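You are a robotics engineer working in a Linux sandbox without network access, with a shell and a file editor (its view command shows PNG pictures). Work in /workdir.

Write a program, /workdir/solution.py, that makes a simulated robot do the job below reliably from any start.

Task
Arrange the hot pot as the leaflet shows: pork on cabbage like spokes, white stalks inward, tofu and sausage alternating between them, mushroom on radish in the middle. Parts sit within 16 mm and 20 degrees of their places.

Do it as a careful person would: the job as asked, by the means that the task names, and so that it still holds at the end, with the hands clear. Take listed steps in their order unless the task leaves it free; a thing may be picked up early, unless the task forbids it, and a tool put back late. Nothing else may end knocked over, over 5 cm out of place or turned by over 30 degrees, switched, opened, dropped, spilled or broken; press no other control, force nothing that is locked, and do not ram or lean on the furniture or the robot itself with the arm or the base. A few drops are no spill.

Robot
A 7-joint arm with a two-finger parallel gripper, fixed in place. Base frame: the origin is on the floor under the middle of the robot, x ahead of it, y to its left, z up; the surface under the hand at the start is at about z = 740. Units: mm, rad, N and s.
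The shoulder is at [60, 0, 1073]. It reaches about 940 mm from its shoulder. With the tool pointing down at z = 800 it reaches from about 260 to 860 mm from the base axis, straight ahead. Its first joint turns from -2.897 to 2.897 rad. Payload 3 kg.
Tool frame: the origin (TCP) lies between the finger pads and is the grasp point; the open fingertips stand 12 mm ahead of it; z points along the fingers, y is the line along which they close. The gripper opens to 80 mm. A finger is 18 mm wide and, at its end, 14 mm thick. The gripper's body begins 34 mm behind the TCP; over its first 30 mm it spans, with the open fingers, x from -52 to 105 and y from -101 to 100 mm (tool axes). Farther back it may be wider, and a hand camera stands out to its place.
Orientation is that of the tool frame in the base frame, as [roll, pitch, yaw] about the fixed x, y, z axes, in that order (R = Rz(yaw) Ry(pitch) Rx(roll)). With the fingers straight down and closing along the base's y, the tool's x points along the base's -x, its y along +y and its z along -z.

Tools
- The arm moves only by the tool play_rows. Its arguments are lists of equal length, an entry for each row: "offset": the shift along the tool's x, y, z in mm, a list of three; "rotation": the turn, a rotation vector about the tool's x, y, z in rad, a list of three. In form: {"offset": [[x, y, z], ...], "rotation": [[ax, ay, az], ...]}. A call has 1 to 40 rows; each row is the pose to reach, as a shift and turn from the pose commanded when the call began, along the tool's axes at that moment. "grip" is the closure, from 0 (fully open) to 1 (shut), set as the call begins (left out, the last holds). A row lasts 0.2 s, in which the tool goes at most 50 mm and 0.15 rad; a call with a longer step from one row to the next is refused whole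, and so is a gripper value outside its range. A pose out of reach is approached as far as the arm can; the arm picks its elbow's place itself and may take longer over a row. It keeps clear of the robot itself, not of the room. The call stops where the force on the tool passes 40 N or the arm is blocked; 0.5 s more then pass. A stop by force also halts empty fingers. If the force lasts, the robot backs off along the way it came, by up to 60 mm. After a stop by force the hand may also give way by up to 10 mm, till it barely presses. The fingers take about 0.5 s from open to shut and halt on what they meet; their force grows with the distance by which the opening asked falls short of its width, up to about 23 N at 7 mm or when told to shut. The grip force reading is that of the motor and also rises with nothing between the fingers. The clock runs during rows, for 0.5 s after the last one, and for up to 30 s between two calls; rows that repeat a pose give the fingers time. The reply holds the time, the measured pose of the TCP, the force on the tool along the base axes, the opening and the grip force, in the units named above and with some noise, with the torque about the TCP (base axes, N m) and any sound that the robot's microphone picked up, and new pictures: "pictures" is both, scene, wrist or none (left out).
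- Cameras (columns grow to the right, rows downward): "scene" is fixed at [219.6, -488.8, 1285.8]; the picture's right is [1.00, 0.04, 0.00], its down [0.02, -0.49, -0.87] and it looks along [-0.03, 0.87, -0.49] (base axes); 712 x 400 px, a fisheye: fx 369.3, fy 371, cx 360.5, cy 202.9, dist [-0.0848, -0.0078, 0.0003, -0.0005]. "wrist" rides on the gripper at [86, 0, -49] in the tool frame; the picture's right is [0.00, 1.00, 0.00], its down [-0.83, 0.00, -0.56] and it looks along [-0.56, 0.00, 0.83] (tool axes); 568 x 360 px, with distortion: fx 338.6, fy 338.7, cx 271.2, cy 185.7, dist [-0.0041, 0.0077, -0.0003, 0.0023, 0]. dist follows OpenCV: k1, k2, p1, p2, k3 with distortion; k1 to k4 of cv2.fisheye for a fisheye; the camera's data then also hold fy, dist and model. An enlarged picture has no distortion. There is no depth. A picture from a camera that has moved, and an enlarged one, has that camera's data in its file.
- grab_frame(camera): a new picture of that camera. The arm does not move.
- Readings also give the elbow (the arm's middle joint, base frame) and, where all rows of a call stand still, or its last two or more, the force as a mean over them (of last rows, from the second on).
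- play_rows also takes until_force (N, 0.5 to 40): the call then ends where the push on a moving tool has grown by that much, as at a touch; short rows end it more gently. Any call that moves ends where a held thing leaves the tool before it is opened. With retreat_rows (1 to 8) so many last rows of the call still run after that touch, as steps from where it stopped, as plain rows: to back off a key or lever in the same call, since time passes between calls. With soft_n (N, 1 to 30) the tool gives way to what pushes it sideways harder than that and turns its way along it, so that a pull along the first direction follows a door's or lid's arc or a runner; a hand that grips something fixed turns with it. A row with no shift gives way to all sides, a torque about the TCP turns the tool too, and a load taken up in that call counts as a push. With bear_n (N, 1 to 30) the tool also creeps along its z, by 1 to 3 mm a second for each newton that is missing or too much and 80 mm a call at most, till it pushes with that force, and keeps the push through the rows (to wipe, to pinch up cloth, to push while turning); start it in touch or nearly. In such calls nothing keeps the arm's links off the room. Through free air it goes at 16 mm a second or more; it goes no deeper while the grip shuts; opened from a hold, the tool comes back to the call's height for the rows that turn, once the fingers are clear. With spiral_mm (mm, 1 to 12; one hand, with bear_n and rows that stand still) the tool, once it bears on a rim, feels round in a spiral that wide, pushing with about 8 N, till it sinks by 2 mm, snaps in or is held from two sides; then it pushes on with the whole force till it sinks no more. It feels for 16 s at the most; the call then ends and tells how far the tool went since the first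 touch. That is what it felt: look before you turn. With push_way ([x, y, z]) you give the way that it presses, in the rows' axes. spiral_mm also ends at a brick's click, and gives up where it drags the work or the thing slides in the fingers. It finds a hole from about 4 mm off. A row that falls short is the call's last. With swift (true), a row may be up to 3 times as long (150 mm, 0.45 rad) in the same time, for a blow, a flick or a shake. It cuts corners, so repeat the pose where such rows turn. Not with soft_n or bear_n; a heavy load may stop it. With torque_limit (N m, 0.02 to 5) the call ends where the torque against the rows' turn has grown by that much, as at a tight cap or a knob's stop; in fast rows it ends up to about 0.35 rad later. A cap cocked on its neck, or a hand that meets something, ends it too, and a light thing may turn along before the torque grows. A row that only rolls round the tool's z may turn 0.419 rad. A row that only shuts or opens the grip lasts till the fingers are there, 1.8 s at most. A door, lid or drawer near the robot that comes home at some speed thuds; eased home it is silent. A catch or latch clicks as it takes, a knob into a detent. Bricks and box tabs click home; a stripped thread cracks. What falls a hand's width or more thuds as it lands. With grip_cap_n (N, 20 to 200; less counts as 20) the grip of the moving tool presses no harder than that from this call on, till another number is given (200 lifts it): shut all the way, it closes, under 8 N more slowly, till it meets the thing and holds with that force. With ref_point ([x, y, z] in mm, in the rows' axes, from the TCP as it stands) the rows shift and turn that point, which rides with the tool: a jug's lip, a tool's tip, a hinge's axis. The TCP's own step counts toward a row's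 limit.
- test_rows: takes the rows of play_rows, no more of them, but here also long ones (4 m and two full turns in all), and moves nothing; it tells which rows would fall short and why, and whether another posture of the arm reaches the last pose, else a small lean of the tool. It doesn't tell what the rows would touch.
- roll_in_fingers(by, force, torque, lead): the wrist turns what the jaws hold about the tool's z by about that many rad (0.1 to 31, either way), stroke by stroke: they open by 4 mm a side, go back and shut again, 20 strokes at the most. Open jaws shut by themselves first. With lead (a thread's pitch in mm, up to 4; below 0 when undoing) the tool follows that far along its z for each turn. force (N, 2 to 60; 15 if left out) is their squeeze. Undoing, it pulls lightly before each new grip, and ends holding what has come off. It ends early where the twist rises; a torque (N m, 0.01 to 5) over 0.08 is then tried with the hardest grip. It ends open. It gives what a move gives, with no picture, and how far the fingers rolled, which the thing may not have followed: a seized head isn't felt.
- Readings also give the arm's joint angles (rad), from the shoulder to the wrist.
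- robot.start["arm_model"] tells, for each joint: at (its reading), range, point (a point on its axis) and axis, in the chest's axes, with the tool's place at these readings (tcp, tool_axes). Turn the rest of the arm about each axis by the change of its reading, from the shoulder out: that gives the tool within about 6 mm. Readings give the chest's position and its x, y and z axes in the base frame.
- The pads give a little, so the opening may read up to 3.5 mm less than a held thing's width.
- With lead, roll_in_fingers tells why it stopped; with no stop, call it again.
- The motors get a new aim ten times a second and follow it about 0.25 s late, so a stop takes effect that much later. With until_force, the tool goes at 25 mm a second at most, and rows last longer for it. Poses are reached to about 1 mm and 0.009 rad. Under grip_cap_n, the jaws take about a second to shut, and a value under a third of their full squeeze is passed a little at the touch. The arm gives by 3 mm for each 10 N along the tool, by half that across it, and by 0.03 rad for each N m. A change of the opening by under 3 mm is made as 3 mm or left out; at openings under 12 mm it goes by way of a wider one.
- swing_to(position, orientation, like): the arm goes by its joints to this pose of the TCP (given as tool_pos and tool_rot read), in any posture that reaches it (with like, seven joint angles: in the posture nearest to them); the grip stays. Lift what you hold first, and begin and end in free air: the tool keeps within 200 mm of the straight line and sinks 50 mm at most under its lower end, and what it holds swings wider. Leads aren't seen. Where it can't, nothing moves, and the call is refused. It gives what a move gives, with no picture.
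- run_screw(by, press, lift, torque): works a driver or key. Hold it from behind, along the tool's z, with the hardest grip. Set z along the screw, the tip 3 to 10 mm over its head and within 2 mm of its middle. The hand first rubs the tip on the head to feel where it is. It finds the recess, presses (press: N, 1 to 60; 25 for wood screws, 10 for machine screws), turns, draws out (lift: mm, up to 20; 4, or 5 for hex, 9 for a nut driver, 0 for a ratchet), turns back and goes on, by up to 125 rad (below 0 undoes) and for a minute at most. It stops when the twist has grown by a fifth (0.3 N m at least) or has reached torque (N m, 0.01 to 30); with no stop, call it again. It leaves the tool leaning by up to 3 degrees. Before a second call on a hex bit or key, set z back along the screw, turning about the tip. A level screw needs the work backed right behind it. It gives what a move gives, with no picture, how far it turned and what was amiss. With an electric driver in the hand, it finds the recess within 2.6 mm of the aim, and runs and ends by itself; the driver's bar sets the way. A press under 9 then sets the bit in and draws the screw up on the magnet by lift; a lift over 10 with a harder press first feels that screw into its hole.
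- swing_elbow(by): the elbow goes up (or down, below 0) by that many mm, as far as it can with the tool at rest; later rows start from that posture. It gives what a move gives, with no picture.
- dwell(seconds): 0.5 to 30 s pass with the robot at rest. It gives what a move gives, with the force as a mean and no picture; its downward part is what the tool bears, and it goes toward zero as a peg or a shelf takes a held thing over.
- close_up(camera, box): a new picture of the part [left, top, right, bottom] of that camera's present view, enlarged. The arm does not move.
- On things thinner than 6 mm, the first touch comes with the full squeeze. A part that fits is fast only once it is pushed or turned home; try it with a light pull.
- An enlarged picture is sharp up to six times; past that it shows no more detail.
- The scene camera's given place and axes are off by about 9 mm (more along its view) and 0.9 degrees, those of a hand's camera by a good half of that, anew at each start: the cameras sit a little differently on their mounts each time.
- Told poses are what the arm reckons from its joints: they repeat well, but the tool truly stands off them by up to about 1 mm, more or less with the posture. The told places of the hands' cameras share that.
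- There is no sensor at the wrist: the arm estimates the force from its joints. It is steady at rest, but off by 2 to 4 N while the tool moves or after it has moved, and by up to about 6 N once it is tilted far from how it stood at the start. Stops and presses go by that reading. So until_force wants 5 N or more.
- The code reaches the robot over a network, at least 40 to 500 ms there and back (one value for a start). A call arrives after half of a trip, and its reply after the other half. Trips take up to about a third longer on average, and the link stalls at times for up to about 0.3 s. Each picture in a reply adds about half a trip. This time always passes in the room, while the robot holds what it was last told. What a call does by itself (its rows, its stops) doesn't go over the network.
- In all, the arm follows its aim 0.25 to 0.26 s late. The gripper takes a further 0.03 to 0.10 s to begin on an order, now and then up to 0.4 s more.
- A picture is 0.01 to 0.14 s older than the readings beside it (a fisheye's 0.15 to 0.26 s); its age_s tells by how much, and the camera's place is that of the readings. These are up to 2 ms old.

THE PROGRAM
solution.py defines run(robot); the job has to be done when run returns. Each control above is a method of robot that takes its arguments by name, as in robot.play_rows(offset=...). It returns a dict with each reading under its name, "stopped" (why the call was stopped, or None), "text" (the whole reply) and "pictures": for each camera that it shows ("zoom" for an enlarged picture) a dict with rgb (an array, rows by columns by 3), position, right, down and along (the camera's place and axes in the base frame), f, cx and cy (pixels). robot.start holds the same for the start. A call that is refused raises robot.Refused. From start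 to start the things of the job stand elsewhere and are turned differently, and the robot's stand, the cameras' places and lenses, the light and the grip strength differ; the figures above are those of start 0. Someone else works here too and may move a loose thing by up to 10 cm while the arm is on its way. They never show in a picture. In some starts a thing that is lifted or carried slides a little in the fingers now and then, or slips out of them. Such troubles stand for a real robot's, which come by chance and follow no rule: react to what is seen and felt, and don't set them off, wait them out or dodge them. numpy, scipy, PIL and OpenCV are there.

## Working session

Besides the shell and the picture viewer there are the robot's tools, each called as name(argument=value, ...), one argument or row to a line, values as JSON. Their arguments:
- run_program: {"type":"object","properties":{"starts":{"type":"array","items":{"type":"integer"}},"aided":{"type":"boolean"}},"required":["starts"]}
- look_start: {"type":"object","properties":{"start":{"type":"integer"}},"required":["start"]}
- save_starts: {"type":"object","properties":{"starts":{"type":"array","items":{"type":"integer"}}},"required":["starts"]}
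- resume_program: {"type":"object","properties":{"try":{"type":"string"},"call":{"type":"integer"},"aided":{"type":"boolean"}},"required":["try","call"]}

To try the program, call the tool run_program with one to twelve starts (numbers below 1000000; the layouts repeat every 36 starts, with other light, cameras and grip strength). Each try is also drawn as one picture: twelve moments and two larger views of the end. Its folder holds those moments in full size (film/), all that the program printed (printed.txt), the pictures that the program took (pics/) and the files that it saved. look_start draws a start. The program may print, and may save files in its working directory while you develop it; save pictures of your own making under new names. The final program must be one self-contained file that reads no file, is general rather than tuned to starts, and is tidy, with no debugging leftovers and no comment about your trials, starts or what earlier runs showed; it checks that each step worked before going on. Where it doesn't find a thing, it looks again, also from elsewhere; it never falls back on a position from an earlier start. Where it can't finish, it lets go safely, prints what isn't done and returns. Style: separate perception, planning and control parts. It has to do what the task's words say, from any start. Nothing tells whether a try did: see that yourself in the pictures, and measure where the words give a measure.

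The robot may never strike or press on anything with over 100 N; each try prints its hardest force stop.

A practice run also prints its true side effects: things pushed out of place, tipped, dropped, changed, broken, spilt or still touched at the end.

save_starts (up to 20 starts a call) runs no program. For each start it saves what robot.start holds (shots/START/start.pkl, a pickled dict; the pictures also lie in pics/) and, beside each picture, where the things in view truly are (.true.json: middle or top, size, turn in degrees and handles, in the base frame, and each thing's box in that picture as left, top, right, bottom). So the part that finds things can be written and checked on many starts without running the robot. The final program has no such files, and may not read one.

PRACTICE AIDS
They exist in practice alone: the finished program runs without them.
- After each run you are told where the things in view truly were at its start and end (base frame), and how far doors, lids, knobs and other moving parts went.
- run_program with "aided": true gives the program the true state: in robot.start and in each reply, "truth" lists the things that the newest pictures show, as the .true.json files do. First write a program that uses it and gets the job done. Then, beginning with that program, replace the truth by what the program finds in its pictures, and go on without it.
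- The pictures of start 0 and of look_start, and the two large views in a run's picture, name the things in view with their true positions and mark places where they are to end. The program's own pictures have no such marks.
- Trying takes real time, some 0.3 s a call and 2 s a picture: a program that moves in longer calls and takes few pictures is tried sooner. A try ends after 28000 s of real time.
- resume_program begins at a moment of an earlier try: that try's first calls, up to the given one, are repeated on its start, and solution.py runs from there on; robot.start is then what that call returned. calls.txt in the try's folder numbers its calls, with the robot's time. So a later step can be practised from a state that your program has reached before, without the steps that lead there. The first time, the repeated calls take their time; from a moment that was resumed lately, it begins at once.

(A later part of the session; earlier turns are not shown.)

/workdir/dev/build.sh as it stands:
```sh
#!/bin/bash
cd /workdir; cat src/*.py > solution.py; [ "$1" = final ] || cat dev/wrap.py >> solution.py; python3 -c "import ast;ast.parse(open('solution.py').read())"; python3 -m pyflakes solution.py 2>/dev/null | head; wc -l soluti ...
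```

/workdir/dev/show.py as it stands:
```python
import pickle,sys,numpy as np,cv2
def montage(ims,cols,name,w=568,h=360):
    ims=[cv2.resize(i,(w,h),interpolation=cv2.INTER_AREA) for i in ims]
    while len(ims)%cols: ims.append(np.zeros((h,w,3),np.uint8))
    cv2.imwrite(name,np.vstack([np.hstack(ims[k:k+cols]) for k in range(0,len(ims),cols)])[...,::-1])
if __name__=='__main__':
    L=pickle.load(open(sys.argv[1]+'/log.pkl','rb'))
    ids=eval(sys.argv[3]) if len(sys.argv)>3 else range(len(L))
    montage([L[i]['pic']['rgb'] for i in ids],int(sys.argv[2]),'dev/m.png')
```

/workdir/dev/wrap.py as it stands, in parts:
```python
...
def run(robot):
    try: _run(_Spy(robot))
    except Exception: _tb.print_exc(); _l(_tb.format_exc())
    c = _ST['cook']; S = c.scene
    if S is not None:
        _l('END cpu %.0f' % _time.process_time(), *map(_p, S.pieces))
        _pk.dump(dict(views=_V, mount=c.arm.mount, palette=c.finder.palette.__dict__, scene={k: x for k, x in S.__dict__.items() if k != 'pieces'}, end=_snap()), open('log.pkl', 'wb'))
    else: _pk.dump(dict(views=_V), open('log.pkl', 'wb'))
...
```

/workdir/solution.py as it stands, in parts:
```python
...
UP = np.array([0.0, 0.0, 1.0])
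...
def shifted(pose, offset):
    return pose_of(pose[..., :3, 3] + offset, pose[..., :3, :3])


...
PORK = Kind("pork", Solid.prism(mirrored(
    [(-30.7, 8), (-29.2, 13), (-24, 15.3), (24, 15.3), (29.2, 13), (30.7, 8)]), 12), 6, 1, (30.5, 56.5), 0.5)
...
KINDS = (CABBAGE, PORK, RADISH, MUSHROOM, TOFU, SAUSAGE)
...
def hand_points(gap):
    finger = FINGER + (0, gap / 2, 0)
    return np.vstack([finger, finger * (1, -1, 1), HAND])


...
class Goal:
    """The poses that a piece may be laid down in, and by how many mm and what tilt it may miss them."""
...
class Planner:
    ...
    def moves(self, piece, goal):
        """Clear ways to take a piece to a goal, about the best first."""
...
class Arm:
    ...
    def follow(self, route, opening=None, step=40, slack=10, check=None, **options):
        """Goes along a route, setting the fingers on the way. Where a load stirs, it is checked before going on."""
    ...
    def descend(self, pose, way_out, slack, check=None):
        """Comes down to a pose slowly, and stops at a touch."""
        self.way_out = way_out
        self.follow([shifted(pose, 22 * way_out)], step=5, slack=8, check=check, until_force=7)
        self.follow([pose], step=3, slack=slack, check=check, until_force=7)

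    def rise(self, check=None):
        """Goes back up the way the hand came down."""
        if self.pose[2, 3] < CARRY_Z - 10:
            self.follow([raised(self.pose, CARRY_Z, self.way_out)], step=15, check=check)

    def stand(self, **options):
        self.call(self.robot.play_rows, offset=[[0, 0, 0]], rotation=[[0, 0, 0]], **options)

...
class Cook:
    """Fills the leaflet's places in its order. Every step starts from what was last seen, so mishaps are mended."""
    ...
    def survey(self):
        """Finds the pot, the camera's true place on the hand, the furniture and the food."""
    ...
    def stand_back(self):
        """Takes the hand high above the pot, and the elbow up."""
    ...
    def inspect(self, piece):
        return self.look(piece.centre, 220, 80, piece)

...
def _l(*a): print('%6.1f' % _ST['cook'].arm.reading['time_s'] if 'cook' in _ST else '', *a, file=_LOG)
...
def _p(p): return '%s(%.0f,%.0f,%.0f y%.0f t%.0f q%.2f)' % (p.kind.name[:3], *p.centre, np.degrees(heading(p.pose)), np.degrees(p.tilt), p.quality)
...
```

```bash
cd /workdir; sed -i "s/if k != 'pieces'}/if k not in ('pieces', 'doubted')}/" dev/wrap.py; for s in 2 3; do grep -v -e look -e down -e bearings -e END runs/012_start$s/log.txt | grep -v ' 0.[01]N' | cut -c1-130; echo; done
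```

```text
  71.7 TEST cab(113,591,760 y42 t0 q1.07) 0 34.5 [0. 0. 7.]
  86.1   fingers 34.5 -> 37.6 7.6N
  88.5   up 37.6 8.4
 102.3 TEST cab(79,685,760 y136 t0 q1.08) 0 32 [0. 0. 7.]
 112.6   fingers 32.0 -> 37.0 11.8N
 115.0   IN HAND 16 [-4.2 -0.5  1.7] 12.2
 115.0   up 37.0 12.2
 133.4 TEST por(626,-18,746 y161 t0 q0.78) 0 29 [-18.   0.   9.]
 145.7   fingers 29.0 -> 29.6 1.7N
 148.3   up 29.6 1.7
 163.4 TEST por(697,100,758 y-38 t0 q0.85) 1 55 [0. 0. 9.]
 175.6   fingers 55.0 -> 55.2 2.6N
 178.0   up 55.2 2.2
 191.8 TEST por(601,70,758 y76 t0 q0.84) 0 28 [0. 0. 9.]
 204.6   fingers 28.0 -> 29.0 2.0N
 207.0   up 28.8 1.9
 221.3 skip pork 53
 232.9 TEST por(478,140,758 y45 t22 q0.84) 0 27 [0.6 0.  8.2]
 243.1   fingers 27.0 -> 28.4 2.3N
 245.5   IN HAND 30 [-3.1  0.2  4.3] 2.6
 245.5   up 28.2 2.6
 260.3 TEST por(829,212,758 y-94 t0 q0.73) 1 51 [-0.  -0.6  8.2]
 271.2   fingers 51.0 -> 52.8 4.8N
 273.6   up 52.2 4.6
 290.3 TEST rad(372,762,749 y-18 t0 q0.85) 0 52 [-0.6 -1.1  8.4]
 306.6   IN HAND 36 None 0.1
 307.6   fingers 62.5 -> 62.0 0.2N
 307.6 SETBACK check_load the radish has slipped out
 317.1 TEST mus(223,769,763 y65 t7 q0.79) 0 39 [0.  0.  5.7]
 328.1   fingers 39.0 -> 41.4 5.4N
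 330.5   IN HAND 39 [ 2.3 -0.1 -5.1] 4.8
 330.5   up 41.4 4.8
 347.7 TEST tof(739,179,764 y-48 t0 q1.15) 0 29.5 [0. 0. 5.]
 363.6   fingers 29.5 -> 31.6 5.1N
 366.0   up 31.6 5.7
 380.1 TEST tof(687,232,764 y137 t0 q1.16) 0 28.5 [0. 0. 5.]
 392.1   fingers 28.5 -> 31.2 8.0N
 392.1   STOPPED stopped in row 5: the held thing left the tool; the commanded pose is now the measured one [-0.4, -0.5, 1.7]
 395.2   IN HAND 45 None 0.1
 396.4 SETBACK check_load the tofu has slipped out
 404.7 TEST tof(681,34,759 y143 t28 q1.00) 0 27 [ 1.2 -0.   7.4]
 415.9   fingers 27.0 -> 31.2 10.8N
 418.3   up 31.2 10.9
 432.9 TEST sau(758,241,762 y-26 t0 q0.84) 0 30 [0. 0. 7.]
 446.3   fingers 30.0 -> 31.6 3.5N
 448.7   up 31.6 3.7

  84.9 TEST cab(436,352,760 y-48 t0 q1.01) 0 33.5 [0. 0. 7.]
  96.9   fingers 33.5 -> 37.1 11.3N
 100.1   up 37.1 11.2
 113.5   elbow [0.283, -0.508, -0.466, 2.503, -0.244, 1.115, -0.581]
 130.8 TEST cab(329,176,760 y-7 t0 q1.00) 0 30 [9. 0. 7.]
 148.5   fingers 30.0 -> 36.2 22.1N
 151.6   IN HAND 16 [-5.1 -0.9  6.9] 17.7
 151.6   up 36.4 17.7
 171.9 TEST por(426,-411,758 y-7 t0 q0.91) 0 28.5 [0. 0. 9.]
 184.1   fingers 28.5 -> 28.6 1.9N
 187.3   up 28.6 2.2
 205.1 TEST por(477,-536,758 y171 t0 q1.02) 1 54 [0. 4. 9.]
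 222.3   fingers 54.0 -> 54.7 3.2N
 225.6   up 54.5 2.4
 243.6 TEST por(392,-525,758 y-137 t0 q0.79) 0 27.5 [0. 0. 9.]
 256.4   fingers 27.5 -> 28.4 2.4N
 259.6   up 28.4 2.6
 277.6 TEST por(430,-348,758 y2 t0 q0.86) 1 52 [0. 0. 9.]
 292.6   fingers 52.0 -> 53.3 3.6N
 295.7   up 53.3 3.9
 314.5 TEST por(298,-423,758 y52 t0 q1.01) 0 26.5 [0. 0. 9.]
 328.2   fingers 26.5 -> 27.4 4.1N
 331.4   up 27.4 3.7
 349.2 TEST por(275,-327,754 y-48 t16 q0.81) 1 49 [ 0.   4.6 10.7]
 363.7   fingers 49.0 -> 50.8 5.9N
 366.8   up 50.8 5.8
 387.4 TEST rad(625,238,749 y-144 t0 q0.90) 0 50 [0. 0. 6.]
 400.2   fingers 50.0 -> 53.8 13.0N
 403.6   up 53.8 12.7
 423.3 TEST mus(528,331,761 y-43 t0 q0.65) 0 37 [0.  0.  5.8]
 438.3   fingers 37.0 -> 39.8 8.9N
 441.4   up 39.8 8.1
 462.1 TEST tof(510,-401,764 y-81 t0 q1.10) 0 30 [0. 0. 5.]
 476.3   fingers 30.0 -> 31.5 4.9N
 479.4   up 31.5 5.5
 497.4 TEST tof(565,-556,759 y-16 t33 q1.05) 0 29 [0.  1.2 9.9]
 510.8   fingers 29.0 -> 31.3 7.2N
 513.9   IN HAND 46 [-4.4 -0.6 -3.6] 7.1
 513.9   up 31.3 7.1
 533.9 TEST tof(292,-571,756 y174 t89 q0.95) 0 28 [-0.  -2.5 -3.5]
 545.5   fingers 28.0 -> 31.1 10.2N
 549.0   up 31.1 10.2
 568.9 TEST sau(626,-517,750 y81 t0 q0.83) 0 28 [0. 4. 7.]
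 581.7   fingers 28.0 -> 31.1 10.0N
 585.0   up 31.1 9.0
```

```bash
cd /workdir; grep -n -A12 'TEST rad' runs/012_start2/log.txt | cut -c1-150; grep bearings runs/012_start2/log.txt | tr ')' '\n' | grep -e rad -e mus; for r in 006_start8 007_start8 008_start0; do echo $r; cut -c1-160 runs/$r/printed.txt | head -24; done; ls runs/012_start2/pics | head -100 | tr '\n' ' '
```

```text
56: 290.3 TEST rad(372,762,749 y-18 t0 q0.85) 0 52 [-0.6 -1.1  8.4]
57- 303.0   down [ 0.3 -0.1 -0.5] F [-0.9, -0.9, 0.9] grip 72.0 0.1 q3 0.1
58- 304.0   fingers 52.0 -> 52.0 0.1N
59- 306.6   IN HAND 36 None 0.1
60- 307.6   fingers 62.5 -> 62.0 0.2N
61- 307.6 SETBACK check_load the radish has slipped out
62- 317.1   look [37, 38] *mus(223,769,763 y65 t7 q0.79)d3
63- 317.1 TEST mus(223,769,763 y65 t7 q0.79) 0 39 [0.  0.  5.7]
64- 327.1   down [ 0.5  0.  -0.3] F [0.0, 0.6, 1.6] grip 60.0 0.1 q3 0.0
65- 328.1   fingers 39.0 -> 41.4 5.4N
66- 330.5   IN HAND 39 [ 2.3 -0.1 -5.1] 4.8
67- 330.5   up 41.4 4.8
68- 335.3   down [-0.8 -0.4 -0. ] F [-0.5, -0.3, 2.2] grip 41.4 5.2 q3 0.0
 rad(372,764,749 y105 t0 q0.75
 mus(224,771,761 y54 t0 q0.59
006_start8
go [536.67 188.82 965.28   0.02  -0.01   0.33] err [ 0.129 -0.525  0.719 -0.004  0.003 -0.003] q [0.264, 0.195, 0.08, 2.056, 0.098, 1.206, 0.281] F [-1.7, 0.8, 
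===== cabbage stack [288.0, 230.0, 760.0] -14.0
go [288.   230.   850.    -0.24   0.     0.  ] err [-0.2   -0.2   -0.1    0.002  0.    -0.   ] q [0.471, -0.141, 0.367, 2.962, 0.162, 0.316, 0.923] F [-1.0, 1.2
go [288.   230.   767.    -0.24   0.     0.  ] err [-0.4   -0.2   -0.6    0.002  0.001  0.002] q [0.649, 0.258, 0.007, 2.882, -0.508, 0.003, 1.407] F [-1.5, 0.8
go [288.   230.   767.    -0.24   0.     0.  ] err [-0.4    0.     0.5    0.004 -0.001  0.002] q [0.642, 0.255, 0.016, 2.882, -0.503, 0.009, 1.403] F [-2.1, 0.2
go [288.   230.   850.    -0.24   0.     0.  ] err [ 0.9   -0.3   -0.2   -0.007 -0.005  0.001] q [0.398, -0.143, 0.447, 2.957, 0.187, 0.323, 0.915] F [-1.8, -0.
go [ 436.52 -229.99  850.     -1.55    0.      0.  ] err [ 1.082  0.187 -1.4    0.007  0.005 -0.001] q [-1.258, 0.18, 0.667, 2.587, -0.255, 0.428, 1.18] F [-2.3
go [ 436.52 -229.99  762.     -1.55    0.      0.  ] err [-0.218 -0.013 -0.5   -0.005 -0.005 -0.001] q [-1.016, 0.449, 0.347, 2.512, -0.654, 0.253, 1.497] F [-2
go [ 436.52 -229.99  762.     -1.55    0.      0.  ] err [ 0.182  0.387  1.     0.002  0.003 -0.   ] q [-1.035, 0.449, 0.367, 2.512, -0.637, 0.258, 1.47] F [-1.
go [ 436.52 -229.99  850.     -1.55    0.      0.  ] err [-0.218 -0.913  0.     0.002  0.002 -0.002] q [-1.26, 0.173, 0.667, 2.59, -0.251, 0.428, 1.182] F [-1.9
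[('cabbage stack', [436.0, -230.0, 754.0], -90.0, 0)] [ 436.51835936 -229.98674948] -89.0
===== cabbage stack [317.0, 121.0, 760.0] 102.0
go [317.   121.   850.     1.78   0.     0.  ] err [ 0.3   -1.     0.    -0.004 -0.     0.002] q [-0.36, -0.375, 1.07, 3.028, 0.852, 0.442, -1.897] F [-2.1, 1.0
go [317.   121.   767.     1.78   0.     0.  ] err [ 0.4    0.2    0.3    0.003  0.005 -0.003] q [-1.182, -0.623, 2.07, 2.845, 1.639, 0.539, -2.45] F [-1.0, 0.7
go [317.   121.   767.     1.78   0.     0.  ] err [ 0.4    0.4   -0.1   -0.007 -0.003  0.005] q [-1.182, -0.627, 2.072, 2.843, 1.621, 0.545, -2.424] F [-2.3, -
go [317.   121.   850.     1.78   0.     0.  ] err [-0.8   -0.2   -0.4    0.001  0.001 -0.005] q [-0.578, -0.646, 1.393, 2.986, 1.208, 0.682, -2.124] F [-3.4, 1
go [ 511.09 -185.18  850.     -0.51    0.      0.  ] err [ 0.908 -0.022  0.3    0.002  0.     0.002] q [-2.18, -0.888, 1.834, 2.339, 1.175, 0.948, -0.651] F [-2
go [ 511.09 -185.18  762.     -0.51    0.      0.  ] err [-0.392  0.178  0.2    0.004 -0.001  0.   ] q [-2.342, -0.995, 2.079, 2.278, 1.372, 0.846, -0.747] F [-
go [ 511.09 -185.18  762.     -0.51    0.      0.  ] err [ 0.008 -0.122  0.1   -0.005 -0.001  0.   ] q [-2.342, -0.997, 2.077, 2.276, 1.372, 0.846, -0.738] F [-
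go [ 511.09 -185.18  850.     -0.51    0.      0.  ] err [-0.292  0.278 -0.3    0.004 -0.001 -0.004] q [-2.182, -0.874, 1.84, 2.346, 1.171, 0.932, -0.653] F [-3
[('cabbage stack', [510.0, -184.0, 754.0], -29.0, 0)] [ 511.09191452 -185.17843696] -29.000000000000004
===== tofu cube [494.0, -391.0, 764.0] -87.0
go [ 494.   -391.    850.      0.05    0.      0.  ] err [ 0.6   -0.4    0.3    0.003  0.001  0.009] q [-2.808, -0.935, 1.986, 2.005, 1.061, 0.998, -1.431] F [-
go [ 494.   -391.    767.      0.05    0.      0.  ] err [ 0.6    0.1    0.3   -0.002  0.001 -0.001] q [-2.841, -1.152, 2.056, 1.953, 1.309, 0.991, -1.522] F [-
007_start8
swing [536.67 188.82 965.28   0.02  -0.01   0.33] dt 1.8 err [ 0.   0.1 -0.5] 0.003 q [0.34 0.2  0.   2.05 0.11 1.21 0.27] dq 0.0 80.0 0.0 None
time_s: 1.8
tool_pos: [536.7, 188.9, 964.8]
tool_rot: [-3.142, -0.337, -3.126]
ft_force: [-1.7, -0.2, -1.9]
moment: [0.1, -0.05, -0.1]
finger_gap: 80.0
gripper_force: 0.0
joint angles: [0.337, 0.199, 0.005, 2.053, 0.112, 1.211, 0.271]
elbow: [194.9, 48.2, 1365.9]
chest position: [0.2, 0.3, 1072.9]
chest axes: [[1.0, 0.0, -0.0001], [0.0, 1.0, -0.0002], [0.0001, 0.0002, 1.0]]
['shallow pot', 'cabbage stack', 'pork slice', 'tofu cube', 'cabbage stack', 'pork slice', 'tofu cube', 'cabbage stack', 'pork slice', 'tofu cube', 'cabbage sta
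===== pork slice [294.0, -388.0, 758.0] 22.0
grip 49 dt 1.0 48.9 0.1
swing [ 294.   -388.    850.      0.38    0.      0.  ] dt 3.0 err [-0.1  0.3 -0.3] 0.002 q [-1.03  0.16 -0.    2.56 -0.    0.43 -1.41] dq 0.03 48.9 0.0 None
go [ 294.   -388.    766.5     0.39    0.      0.  ] err [ 0.1   -0.5    0.4   -0.002 -0.001  0.002] q [-1.002, 0.407, -0.021, 2.513, 0.028, 0.223, -1.433] F [-
grip 31 dt 1.1 29.4 2.1
go [ 294.   -388.    850.      0.38    0.      0.  ] err [-0.3    0.3   -0.8    0.    -0.002  0.001] q [-0.99, 0.157, -0.037, 2.559, 0.01, 0.424, -1.419] F [-2.
swing [ 436.45 -225.99  850.     -1.55    0.      0.  ] dt 4.1 err [ 0.3 -0.1 -0.4] 0.005 q [-0.54  0.13 -0.    2.6  -0.    0.41  1.01] dq 0.02 29.4 1.8 None
29.4 1.9
go [ 436.45 -225.99  761.5    -1.55    0.      0.  ] err [-0.049  0.887  0.3   -0.001  0.002 -0.002] q [-0.525, 0.403, -0.009, 2.557, 0.033, 0.183, 0.99] F [-1.
grip 39 dt 0.9 39.5 0.1
go [ 436.45 -225.99  850.     -1.56    0.      0.  ] err [-0.549  0.087  0.2   -0.     0.002 -0.004] q [-0.503, 0.126, -0.037, 2.604, 0.019, 0.41, 1.0] F [-2.2,
008_start0
{'stopped': None, 'text': 'would fall short: row 5 (row 5: the arm is stretched; short by 330.0 mm and 1.414 rad; no clear posture reaches the last pose from he
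every row is in reach
go [ 396.92  220.04 1144.04    0.51   -0.1     0.19] err [ 0.081 -0.139  0.064  0.004 -0.003  0.001] q [0.62, -0.351, -0.042, 2.218, 0.0, 1.489, 0.073] F [1.2, 
go [ 592.62  -96.4  1103.74   -0.18    0.08    0.41] err [-0.724 -1.502 -0.737 -0.005  0.007 -0.002] q [0.199, 0.255, -0.435, 1.632, 0.087, 1.698, -0.068] F [0.
go [ 594.83   33.32 1087.27   -1.48    0.07    0.01] err [-1.026  0.683  0.527 -0.003 -0.002  0.   ] q [0.386, -0.052, -0.339, 2.082, 0.058, 1.11, 1.504] F [-0.
go [ 574.15 -227.75 1087.27    1.32   -0.07    0.02] err [-0.246  0.95  -0.073  0.004  0.001 -0.002] q [0.168, 0.028, -0.567, 2.002, -0.063, 1.105, -1.696] F [1
go [ 657.17 -110.25 1130.17    2.92   -0.07   -0.33] err [ 0.133 -0.648 -0.072 -0.003 -0.003 -0.   ] q [0.264, -0.026, -0.44, 2.047, -0.038, 0.784, -3.075] F [1
go [ 520.66 -439.   1098.7     0.      0.      0.51] err [ 0.341  0.3   -0.503  0.001  0.001  0.002] q [-0.12, 0.717, -0.853, 1.175, 0.12, 1.784, -0.916] F [-1.
go [ 602.28 -439.   1082.65    0.      0.      0.16] err [-0.182  0.     0.554 -0.001  0.006  0.001] q [-0.159, 0.723, -0.796, 1.157, 0.375, 1.555, -0.869] F [0
go [ 674.12  -99.   1072.27    0.      0.      0.07] err [-0.324  0.3   -0.973  0.002 -0.006 -0.   ] q [0.529, 0.358, -0.787, 1.698, 0.239, 1.265, -0.318] F [1.
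go [ 602.28  241.   1082.65    0.      0.      0.16] err [-0.182  0.     0.554 -0.004  0.002 -0.006] q [0.935, 0.253, -0.595, 1.73, 0.201, 1.351, 0.29] F [0.3, 
go [ 520.66  241.   1098.7     0.      0.      0.51] err [ 1.341 -1.1    1.097  0.007 -0.002  0.001] q [0.899, 0.232, -0.557, 1.695, 0.281, 1.738, 0.297] F [0.6
000_scene.json 000_scene.png 000_wrist.json 000_wrist.png 003_wrist.json 003_wrist.png 006_wrist.json 006_wrist.png 008_wrist.json 008_wrist.png 011_wrist.json 011_wrist.png 014_wrist.json 014_wrist.png 016_wrist.json 016_wrist.png 021_wrist.json 021_wrist.png 023_wrist.json 023_wrist.png 026_wrist.json 026_wrist.png 028_wrist.json 028_wrist.png 031_wrist.json 031_wrist.png 035_wrist.json 035_wrist.png 039_wrist.json 039_wrist.png 048_wrist.json 048_wrist.png 057_wrist.json 057_wrist.png 061_wrist.json 061_wrist.png 069_wrist.json 069_wrist.png 079_wrist.json 079_wrist.png 083_wrist.json 083_wrist.png 092_wrist.json 092_wrist.png 100_wrist.json 100_wrist.png 104_wrist.json 104_wrist.png 112_wrist.json 112_wrist.png 120_wrist.json 120_wrist.png 123_wrist.json 123_wrist.png 131_wrist.json 131_wrist.png 139_wrist.json 139_wrist.png 143_wrist.json 143_wrist.png 146_wrist.json 146_wrist.png 150_wrist.json 150_wrist.png 158_wrist.json 158_wrist.png 165_wrist.json 165_wrist.png 169_wrist.json 169_wrist.png 176_wrist.json 176_wrist.png 184_wrist.json 184_wrist.png 188_wrist.json 188_wrist.png 196_wrist.json 196_wrist.png 200_wrist.json 200_wrist.png 203_wrist.json 203_wrist.png 211_wrist.json 211_wrist.png 219_wrist.json 219_wrist.png 222_wrist.json 222_wrist.png 231_wrist.json 231_wrist.png 238_wrist.json 238_wrist.png 241_wrist.json 241_wrist.png 250_wrist.json 250_wrist.png 254_wrist.json 254_wrist.png 257_wrist.json 257_wrist.png 
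```

```bash
cd /workdir; grep -e '^grip' -e ===== runs/007_start8/printed.txt | cut -c1-100 | tr '\n' ';'; python3 - <<'E'
import glob,cv2,sys
sys.path.insert(0,'dev')
from show import montage
f=sorted(glob.glob('runs/012_start2/pics/*_wrist.png'));print(len(f),f[33:38])
montage([cv2.imread(x)[...,::-1] for x in f[34:38]],2,'dev/m.png',568,360)
E
```

```text
gripper_force: 0.0;===== pork slice [294.0, -388.0, 758.0] 22.0;grip 49 dt 1.0 48.9 0.1;grip 31 dt 1.1 29.4 2.1;grip 39 dt 0.9 39.5 0.1;===== pork slice [301.0, -472.0, 758.0] -163.0;grip 49 dt 1.0 49.4 0.1;grip 29 dt 1.1 27.3 3.4;grip 39 dt 1.0 39.5 0.0;===== pork slice [425.0, -390.0, 758.0] 0.0;grip 49 dt 1.0 49.6 0.1;grip 26 dt 1.1 25.4 0.0;grip 39 dt 0.9 38.6 0.0;===== pork slice [425.0, -464.0, 758.0] 2.0;grip 78 dt 1.8 77.7 0.2;grip 58 dt 1.4 58.0 1.1;grip 68 dt 1.0 67.8 0.0;===== cabbage stack [317.0, 121.0, 760.0] 102.0;grip 58 dt 1.1 58.0 0.2;===== tofu cube [494.0, -391.0, 764.0] -87.0;grip 48 dt 1.0 47.9 0.0;grip 33 dt 0.8 33.0 0.1;grip 30 dt 0.8 31.1 10.1;grip 38 dt 0.8 38.0 0.1;===== blood sausage slice [629.0, -464.0, 750.0] 83.0;grip 49 dt 0.8 49.1 0.1;grip 34 dt 1.0 34.0 0.0;grip 31 dt 0.7 31.1 14.1;grip 28 dt 1.3 29.6 11.9;grip 39 dt 0.9 38.6 0.0;53 ['runs/012_start2/pics/169_wrist.png', 'runs/012_start2/pics/176_wrist.png', 'runs/012_start2/pics/184_wrist.png', 'runs/012_start2/pics/188_wrist.png', 'runs/012_start2/pics/196_wrist.png']
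```

View /workdir/dev/m.png

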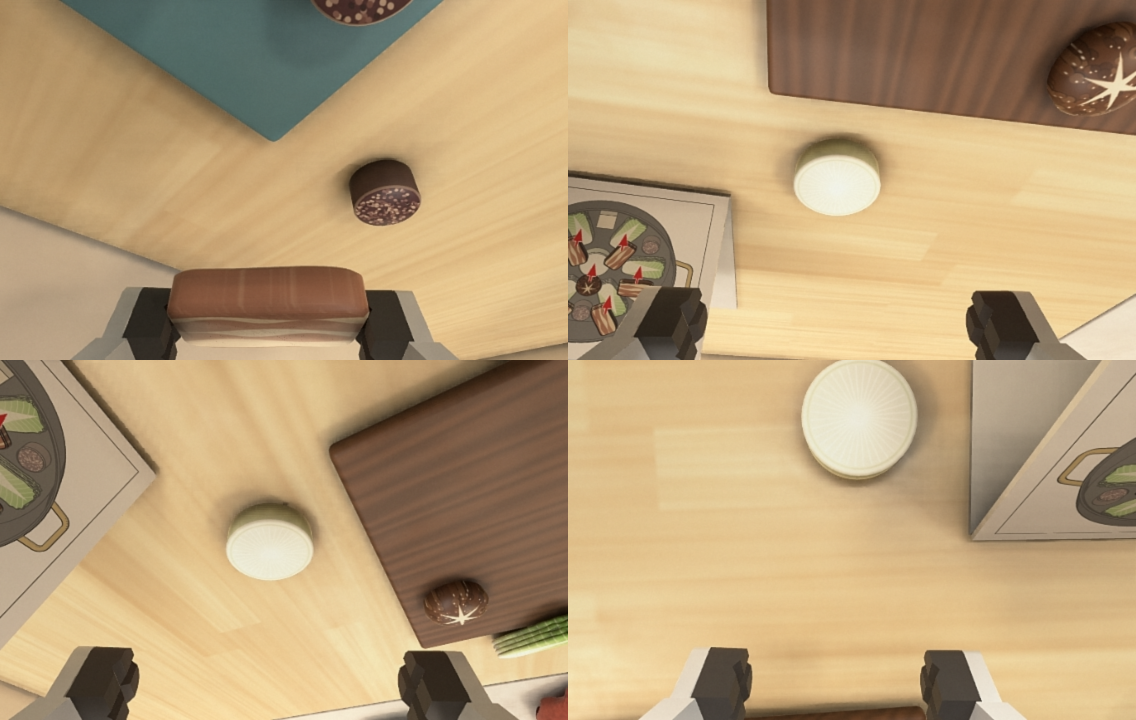

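```bash
cd /workdir; for r in 011_start1 011_start3; do echo $r; grep fingers $r/log.txt runs/$r/log.txt 2>/dev/null | grep -v SETBACK | awk '$4<57.5 && ($4==36.5||$4==31.5||$4==30.5||$4==54||$4==41.5||$4==56.5||$4==29||$4==35||$4==55||$4==40){printf "%s>%s:%s ", $4,$6,$7}' | tr ' ' '\n' | sort -n | tr '\n' ' '; echo; done; grep -h 'fingers' runs/012_start2/log.txt runs/012_start3/log.txt | awk '{printf "%s>%s:%s ", $3,$5,$6}'; echo; sed -n 1,12p runs/007_start8/calls.txt | cut -c1-200; grep -n "grip" runs/007_start8/solution.py | head
```

```text
011_start1
30.5>30.8:0.9N 30.5>30.8:1.2N 30.5>31.6:5.2N 30.5>32.2:8.6N 30.5>32.5:8.7N 30.5>32.5:9.3N 31.5>30.5:30.7N 31.5>32.2:5.5N 31.5>32.2:6.1N 31.5>32.5:6.5N 31.5>32.8:4.8N 36.5>37.2:5.2N 36.5>37.5:6.0N 36.5>37.5:7.4N 36.5>37.8:5.0N 36.5>38.1:5.3N 36.5>38.6:8.7N 41.5>40.6:4.2N 41.5>42.3:2.4N 54.0>54.9:3.1N 56.5>56.3:1.4N 56.5>56.3:1.7N 56.5>56.3:1.7N 56.5>56.3:1.8N 56.5>56.3:2.1N 56.5>56.6:1.7N 
011_start3
30.5>31.5:4.2N 30.5>31.7:4.7N 30.5>31.7:5.0N 30.5>32.6:7.4N 30.5>32.6:7.9N 31.5>31.1:5.8N 31.5>32.8:3.7N 31.5>32.9:3.7N 31.5>32.9:4.2N 35.0>35.8:2.0N 36.5>36.9:0.3N 36.5>37.1:3.4N 36.5>37.8:4.6N 36.5>38.0:5.8N 36.5>38.2:3.5N 36.5>38.2:3.7N 36.5>38.3:4.8N 41.5>40.3:1.9N 41.5>40.3:4.0N 54.0>54.9:2.5N 56.5>56.5:1.9N 
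34.5>37.6:7.6N 48.5>48.8:0.0N 32.0>37.0:11.8N 48.5>49.0:0.0N 29.0>29.6:1.7N 37.1>36.8:0.0N 55.0>55.2:2.6N 67.9>68.2:0.0N 28.0>29.0:2.0N 37.1>36.8:0.0N 27.0>28.4:2.3N 37.1>37.2:0.1N 51.0>52.8:4.8N 67.9>68.2:0.1N 52.0>52.0:0.1N 62.5>62.0:0.2N 39.0>41.4:5.4N 50.5>50.4:0.0N 29.5>31.6:5.1N 37.7>37.6:0.1N 28.5>31.2:8.0N 37.7>37.6:0.1N 27.0>31.2:10.8N 37.7>37.2:0.0N 30.0>31.6:3.5N 38.9>38.6:0.0N 33.5>37.1:11.3N 48.5>48.1:0.0N 30.0>36.2:22.1N 48.5>48.2:0.0N 28.5>28.6:1.9N 37.1>36.7:0.0N 54.0>54.7:3.2N 67.9>67.7:0.1N 27.5>28.4:2.4N 37.1>37.4:0.1N 52.0>53.3:3.6N 67.9>68.2:0.0N 26.5>27.4:4.1N 37.1>37.3:0.1N 49.0>50.8:5.9N 67.9>67.9:0.0N 50.0>53.8:13.0N 62.5>62.8:0.1N 37.0>39.8:8.9N 50.5>50.8:0.1N 30.0>31.5:4.9N 37.7>37.4:0.1N 29.0>31.3:7.2N 37.7>37.3:0.0N 28.0>31.1:10.2N 37.7>38.2:0.0N 28.0>31.1:10.0N 38.9>39.1:0.0N 
1 1.8 s swing_to
2 1.8 s close_up
3 2.8 s play_rows
4 5.8 s swing_to
5 7.2 s play_rows
6 8.3 s play_rows
7 8.4 s grab_frame
8 9.4 s play_rows
9 9.4 s grab_frame
10 13.5 s swing_to
11 24.0 s dwell
12 24.1 s grab_frame
30:        print('go',np.round(a,2),'err',np.round(s.state()-a,3),'q',L['joint angles'],'F',L['ft_force'],L['finger_gap'],L['gripper_force'])
98:    print('swing',np.round(b,2),'dt',round(L['time_s']-t0,1),'err',np.round(p-b[:3],1),round(Rot.from_matrix(R@R2.T).magnitude(),3),'q',np.round(q,2),'dq',np.abs(L['joint angles']-q).max().round(2),L['finger_gap'],L['gripper_force'],L['stopped'])
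100:def grip(A,w,**kw):
101:    t0=A.last['time_s'];A.last=L=A.r.play_rows(offset=[[0,0,0]],rotation=[[0,0,0]],grip=float(np.clip(1-w/80,0,1)),**kw);print('grip',w,'dt',round(L['time_s']-t0,1),L['finger_gap'],L['gripper_force'])
114:        grip(A,min(80,w+16))
117:        for x in ws: grip(A,x)
121:        swing(A,[*q,850,y]);L=robot.dwell(seconds=10);print(L['finger_gap'],L['gripper_force']);A.pic('over')
123:        grip(A,w+6)
```

```bash
cd /workdir
cat > dev/x_grip.py <<'E'


def _run(robot):
    cook = Cook(robot); cook.survey(); S = cook.scene
    for kind in KINDS:
        for (lengthwise, grips), piece in zip(_PLAN.get(kind.name, []), sorted([p for p in S.pieces if p.kind is kind], key=lambda p: p.tilt)):
            try:
                if cook.arm.elbow_sags: cook.stand_back()
                views = cook.inspect(piece)
                goal = Goal(shifted(piece.pose, UP * .5)[None], 7.5, .2)
                move = next((m for m in itertools.islice(cook.planner.moves(piece, goal), 80) if (m.grip > 50) == lengthwise or kind is not PORK), None)
                route = move and cook.route(cook.arm.pose, move.hover, hand_points(80), S.pieces, after=[move.pick])
                if not route: _l('skip', kind.name); continue
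                cook.arm.follow(route, move.opening); cook.arm.descend(move.pick, move.way_out, 4)
                out = []
                for g in grips:
                    for cap in (20, 200):
                        cook.arm.stand(grip=1 - g / 80, grip_cap_n=cap); r = cook.arm.reading; a = (r['finger_gap'], r['gripper_force'])
                        cook.arm.stand(); r = cook.arm.reading
                        out.append('%s%s>%.1f:%.1f/%.1f:%.1f' % (g, 'c' * (cap == 20), *a, r['finger_gap'], r['gripper_force']))
                        cook.arm.stand(grip=1 - move.opening / 80)
                _l('TEST', _p(piece), *out)
                cook.arm.rise()
            except Setback: cook.arm.rise()
    cook.stand_back()
_PLAN = dict(pork=[(0, [30, 30, 29, 29]), (1, [56, 55, 55, 54]), (0, [29, 28, 28]), (0, [27, 26, 25, 24, 22, 20]), (1, [52, 50, 48, 46, 44, 40])],
             tofu=[(0, [30.5, 30.5, 30, 30]), (0, [29, 28, 27, 26, 25, 24, 20])], mushroom=[(0, [41, 40, 39, 37, 35, 32])], sausage=[(0, [31, 30, 29, 20])], cabbage=[(0, [35, 34, 33, 20])], radish=[(0, [53, 52, 40])])
E
dev/build.sh; cat dev/x_grip.py >> solution.py
```

```text
1778 solution.py
```

run_program(
  starts=[8,44],
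)

```text
start 8: the program ran to its end; ended at 595 s after 454 calls; force stops 0; side effects: hp pork0 broken; hp pork1 broken; hp cabbage5 broken; hp pork5 broken; hp shiitake0 broken; picture: runs/013_start8/film.png
truly, at the start (base frame, mm): shallow pot middle [435.0, -143.0, 765.0], turned -89.0 degrees; cabbage stack middle [279.0, 322.0, 759.0], turned 169.0 degrees; pork slice middle [294.0, -388.0, 758.0], turned 22.0 degrees; tofu cube middle [494.0, -391.0, 764.0], turned -87.0 degrees; cabbage stack middle [288.0, 230.0, 760.0], turned -14.0 degrees; pork slice middle [301.0, -472.0, 758.0], turned -163.0 degrees; tofu cube middle [487.0, -493.0, 764.0], turned 94.0 degrees; cabbage stack middle [317.0, 121.0, 760.0], turned 102.0 degrees; pork slice middle [316.0, -594.0, 754.0], turned -18.0 degrees; tofu cube middle [508.0, -598.0, 759.0], turned -133.0 degrees; cabbage stack middle [417.0, 283.0, 760.0], turned 57.0 degrees; pork slice middle [425.0, -390.0, 758.0], turned 0.0 degrees; blood sausage slice middle [629.0, -464.0, 750.0], turned 83.0 degrees; cabbage stack middle [445.0, 199.0, 760.0], turned -2.0 degrees; pork slice middle [425.0, -464.0, 758.0], turned 2.0 degrees; blood sausage slice middle [594.0, -571.0, 758.0], turned 80.0 degrees
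truly, at the end (base frame, mm): shallow pot middle [435.0, -143.0, 765.0], turned -89.0 degrees; cabbage stack middle [278.0, 322.0, 759.0], turned 169.0 degrees; pork slice middle [294.0, -388.0, 758.0], turned 20.0 degrees; tofu cube middle [494.0, -390.0, 764.0], turned -88.0 degrees; cabbage stack middle [288.0, 230.0, 760.0], turned -14.0 degrees; pork slice middle [301.0, -472.0, 758.0], turned -164.0 degrees; tofu cube middle [487.0, -493.0, 764.0], turned 94.0 degrees; cabbage stack middle [317.0, 121.0, 760.0], turned 102.0 degrees; pork slice middle [316.0, -595.0, 753.0], turned -16.0 degrees; tofu cube middle [508.0, -599.0, 759.0], turned -132.0 degrees; cabbage stack middle [417.0, 283.0, 760.0], turned 57.0 degrees; pork slice middle [425.0, -391.0, 758.0], turned 0.0 degrees; blood sausage slice middle [629.0, -464.0, 750.0], turned 83.0 degrees; cabbage stack middle [445.0, 199.0, 760.0], turned -2.0 degrees; pork slice middle [426.0, -465.0, 758.0], turned 0.0 degrees; blood sausage slice middle [595.0, -571.0, 757.0], turned 81.0 degrees

start 44: the program ran to its end; ended at 600 s after 454 calls; force stops 0; side effects: hp pork0 broken; hp pork1 broken; hp cabbage5 broken; hp pork5 broken; hp shiitake0 broken; picture: runs/013_start44/film.png
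truly, at the start (base frame, mm): shallow pot middle [435.0, -143.0, 765.0], turned -89.0 degrees; cabbage stack middle [279.0, 322.0, 759.0], turned 169.0 degrees; pork slice middle [294.0, -388.0, 758.0], turned 22.0 degrees; tofu cube middle [494.0, -391.0, 764.0], turned -87.0 degrees; cabbage stack middle [288.0, 230.0, 760.0], turned -14.0 degrees; pork slice middle [301.0, -472.0, 758.0], turned -163.0 degrees; tofu cube middle [487.0, -493.0, 764.0], turned 94.0 degrees; cabbage stack middle [317.0, 121.0, 760.0], turned 102.0 degrees; pork slice middle [316.0, -594.0, 754.0], turned -18.0 degrees; tofu cube middle [508.0, -598.0, 759.0], turned -133.0 degrees; cabbage stack middle [417.0, 283.0, 760.0], turned 57.0 degrees; pork slice middle [425.0, -390.0, 758.0], turned 0.0 degrees; blood sausage slice middle [629.0, -464.0, 750.0], turned 83.0 degrees; cabbage stack middle [445.0, 199.0, 760.0], turned -2.0 degrees; pork slice middle [425.0, -464.0, 758.0], turned 2.0 degrees; blood sausage slice middle [594.0, -571.0, 758.0], turned 80.0 degrees
truly, at the end (base frame, mm): shallow pot middle [435.0, -143.0, 765.0], turned -89.0 degrees; cabbage stack middle [278.0, 322.0, 759.0], turned 169.0 degrees; pork slice middle [294.0, -389.0, 758.0], turned 21.0 degrees; tofu cube middle [494.0, -390.0, 764.0], turned -87.0 degrees; cabbage stack middle [288.0, 230.0, 760.0], turned -14.0 degrees; pork slice middle [301.0, -473.0, 758.0], turned -164.0 degrees; tofu cube middle [487.0, -493.0, 764.0], turned 93.0 degrees; cabbage stack middle [317.0, 121.0, 760.0], turned 102.0 degrees; pork slice middle [316.0, -595.0, 753.0], turned -16.0 degrees; tofu cube middle [508.0, -599.0, 759.0], turned -132.0 degrees; cabbage stack middle [417.0, 283.0, 760.0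], turned 57.0 degrees; pork slice middle [425.0, -391.0, 758.0], turned -1.0 degrees; blood sausage slice middle [629.0, -464.0, 750.0], turned 83.0 degrees; cabbage stack middle [445.0, 199.0, 760.0], turned -2.0 degrees; pork slice middle [425.0, -465.0, 758.0], turned 0.0 degrees; blood sausage slice middle [595.0, -571.0, 757.0], turned 81.0 degrees
```

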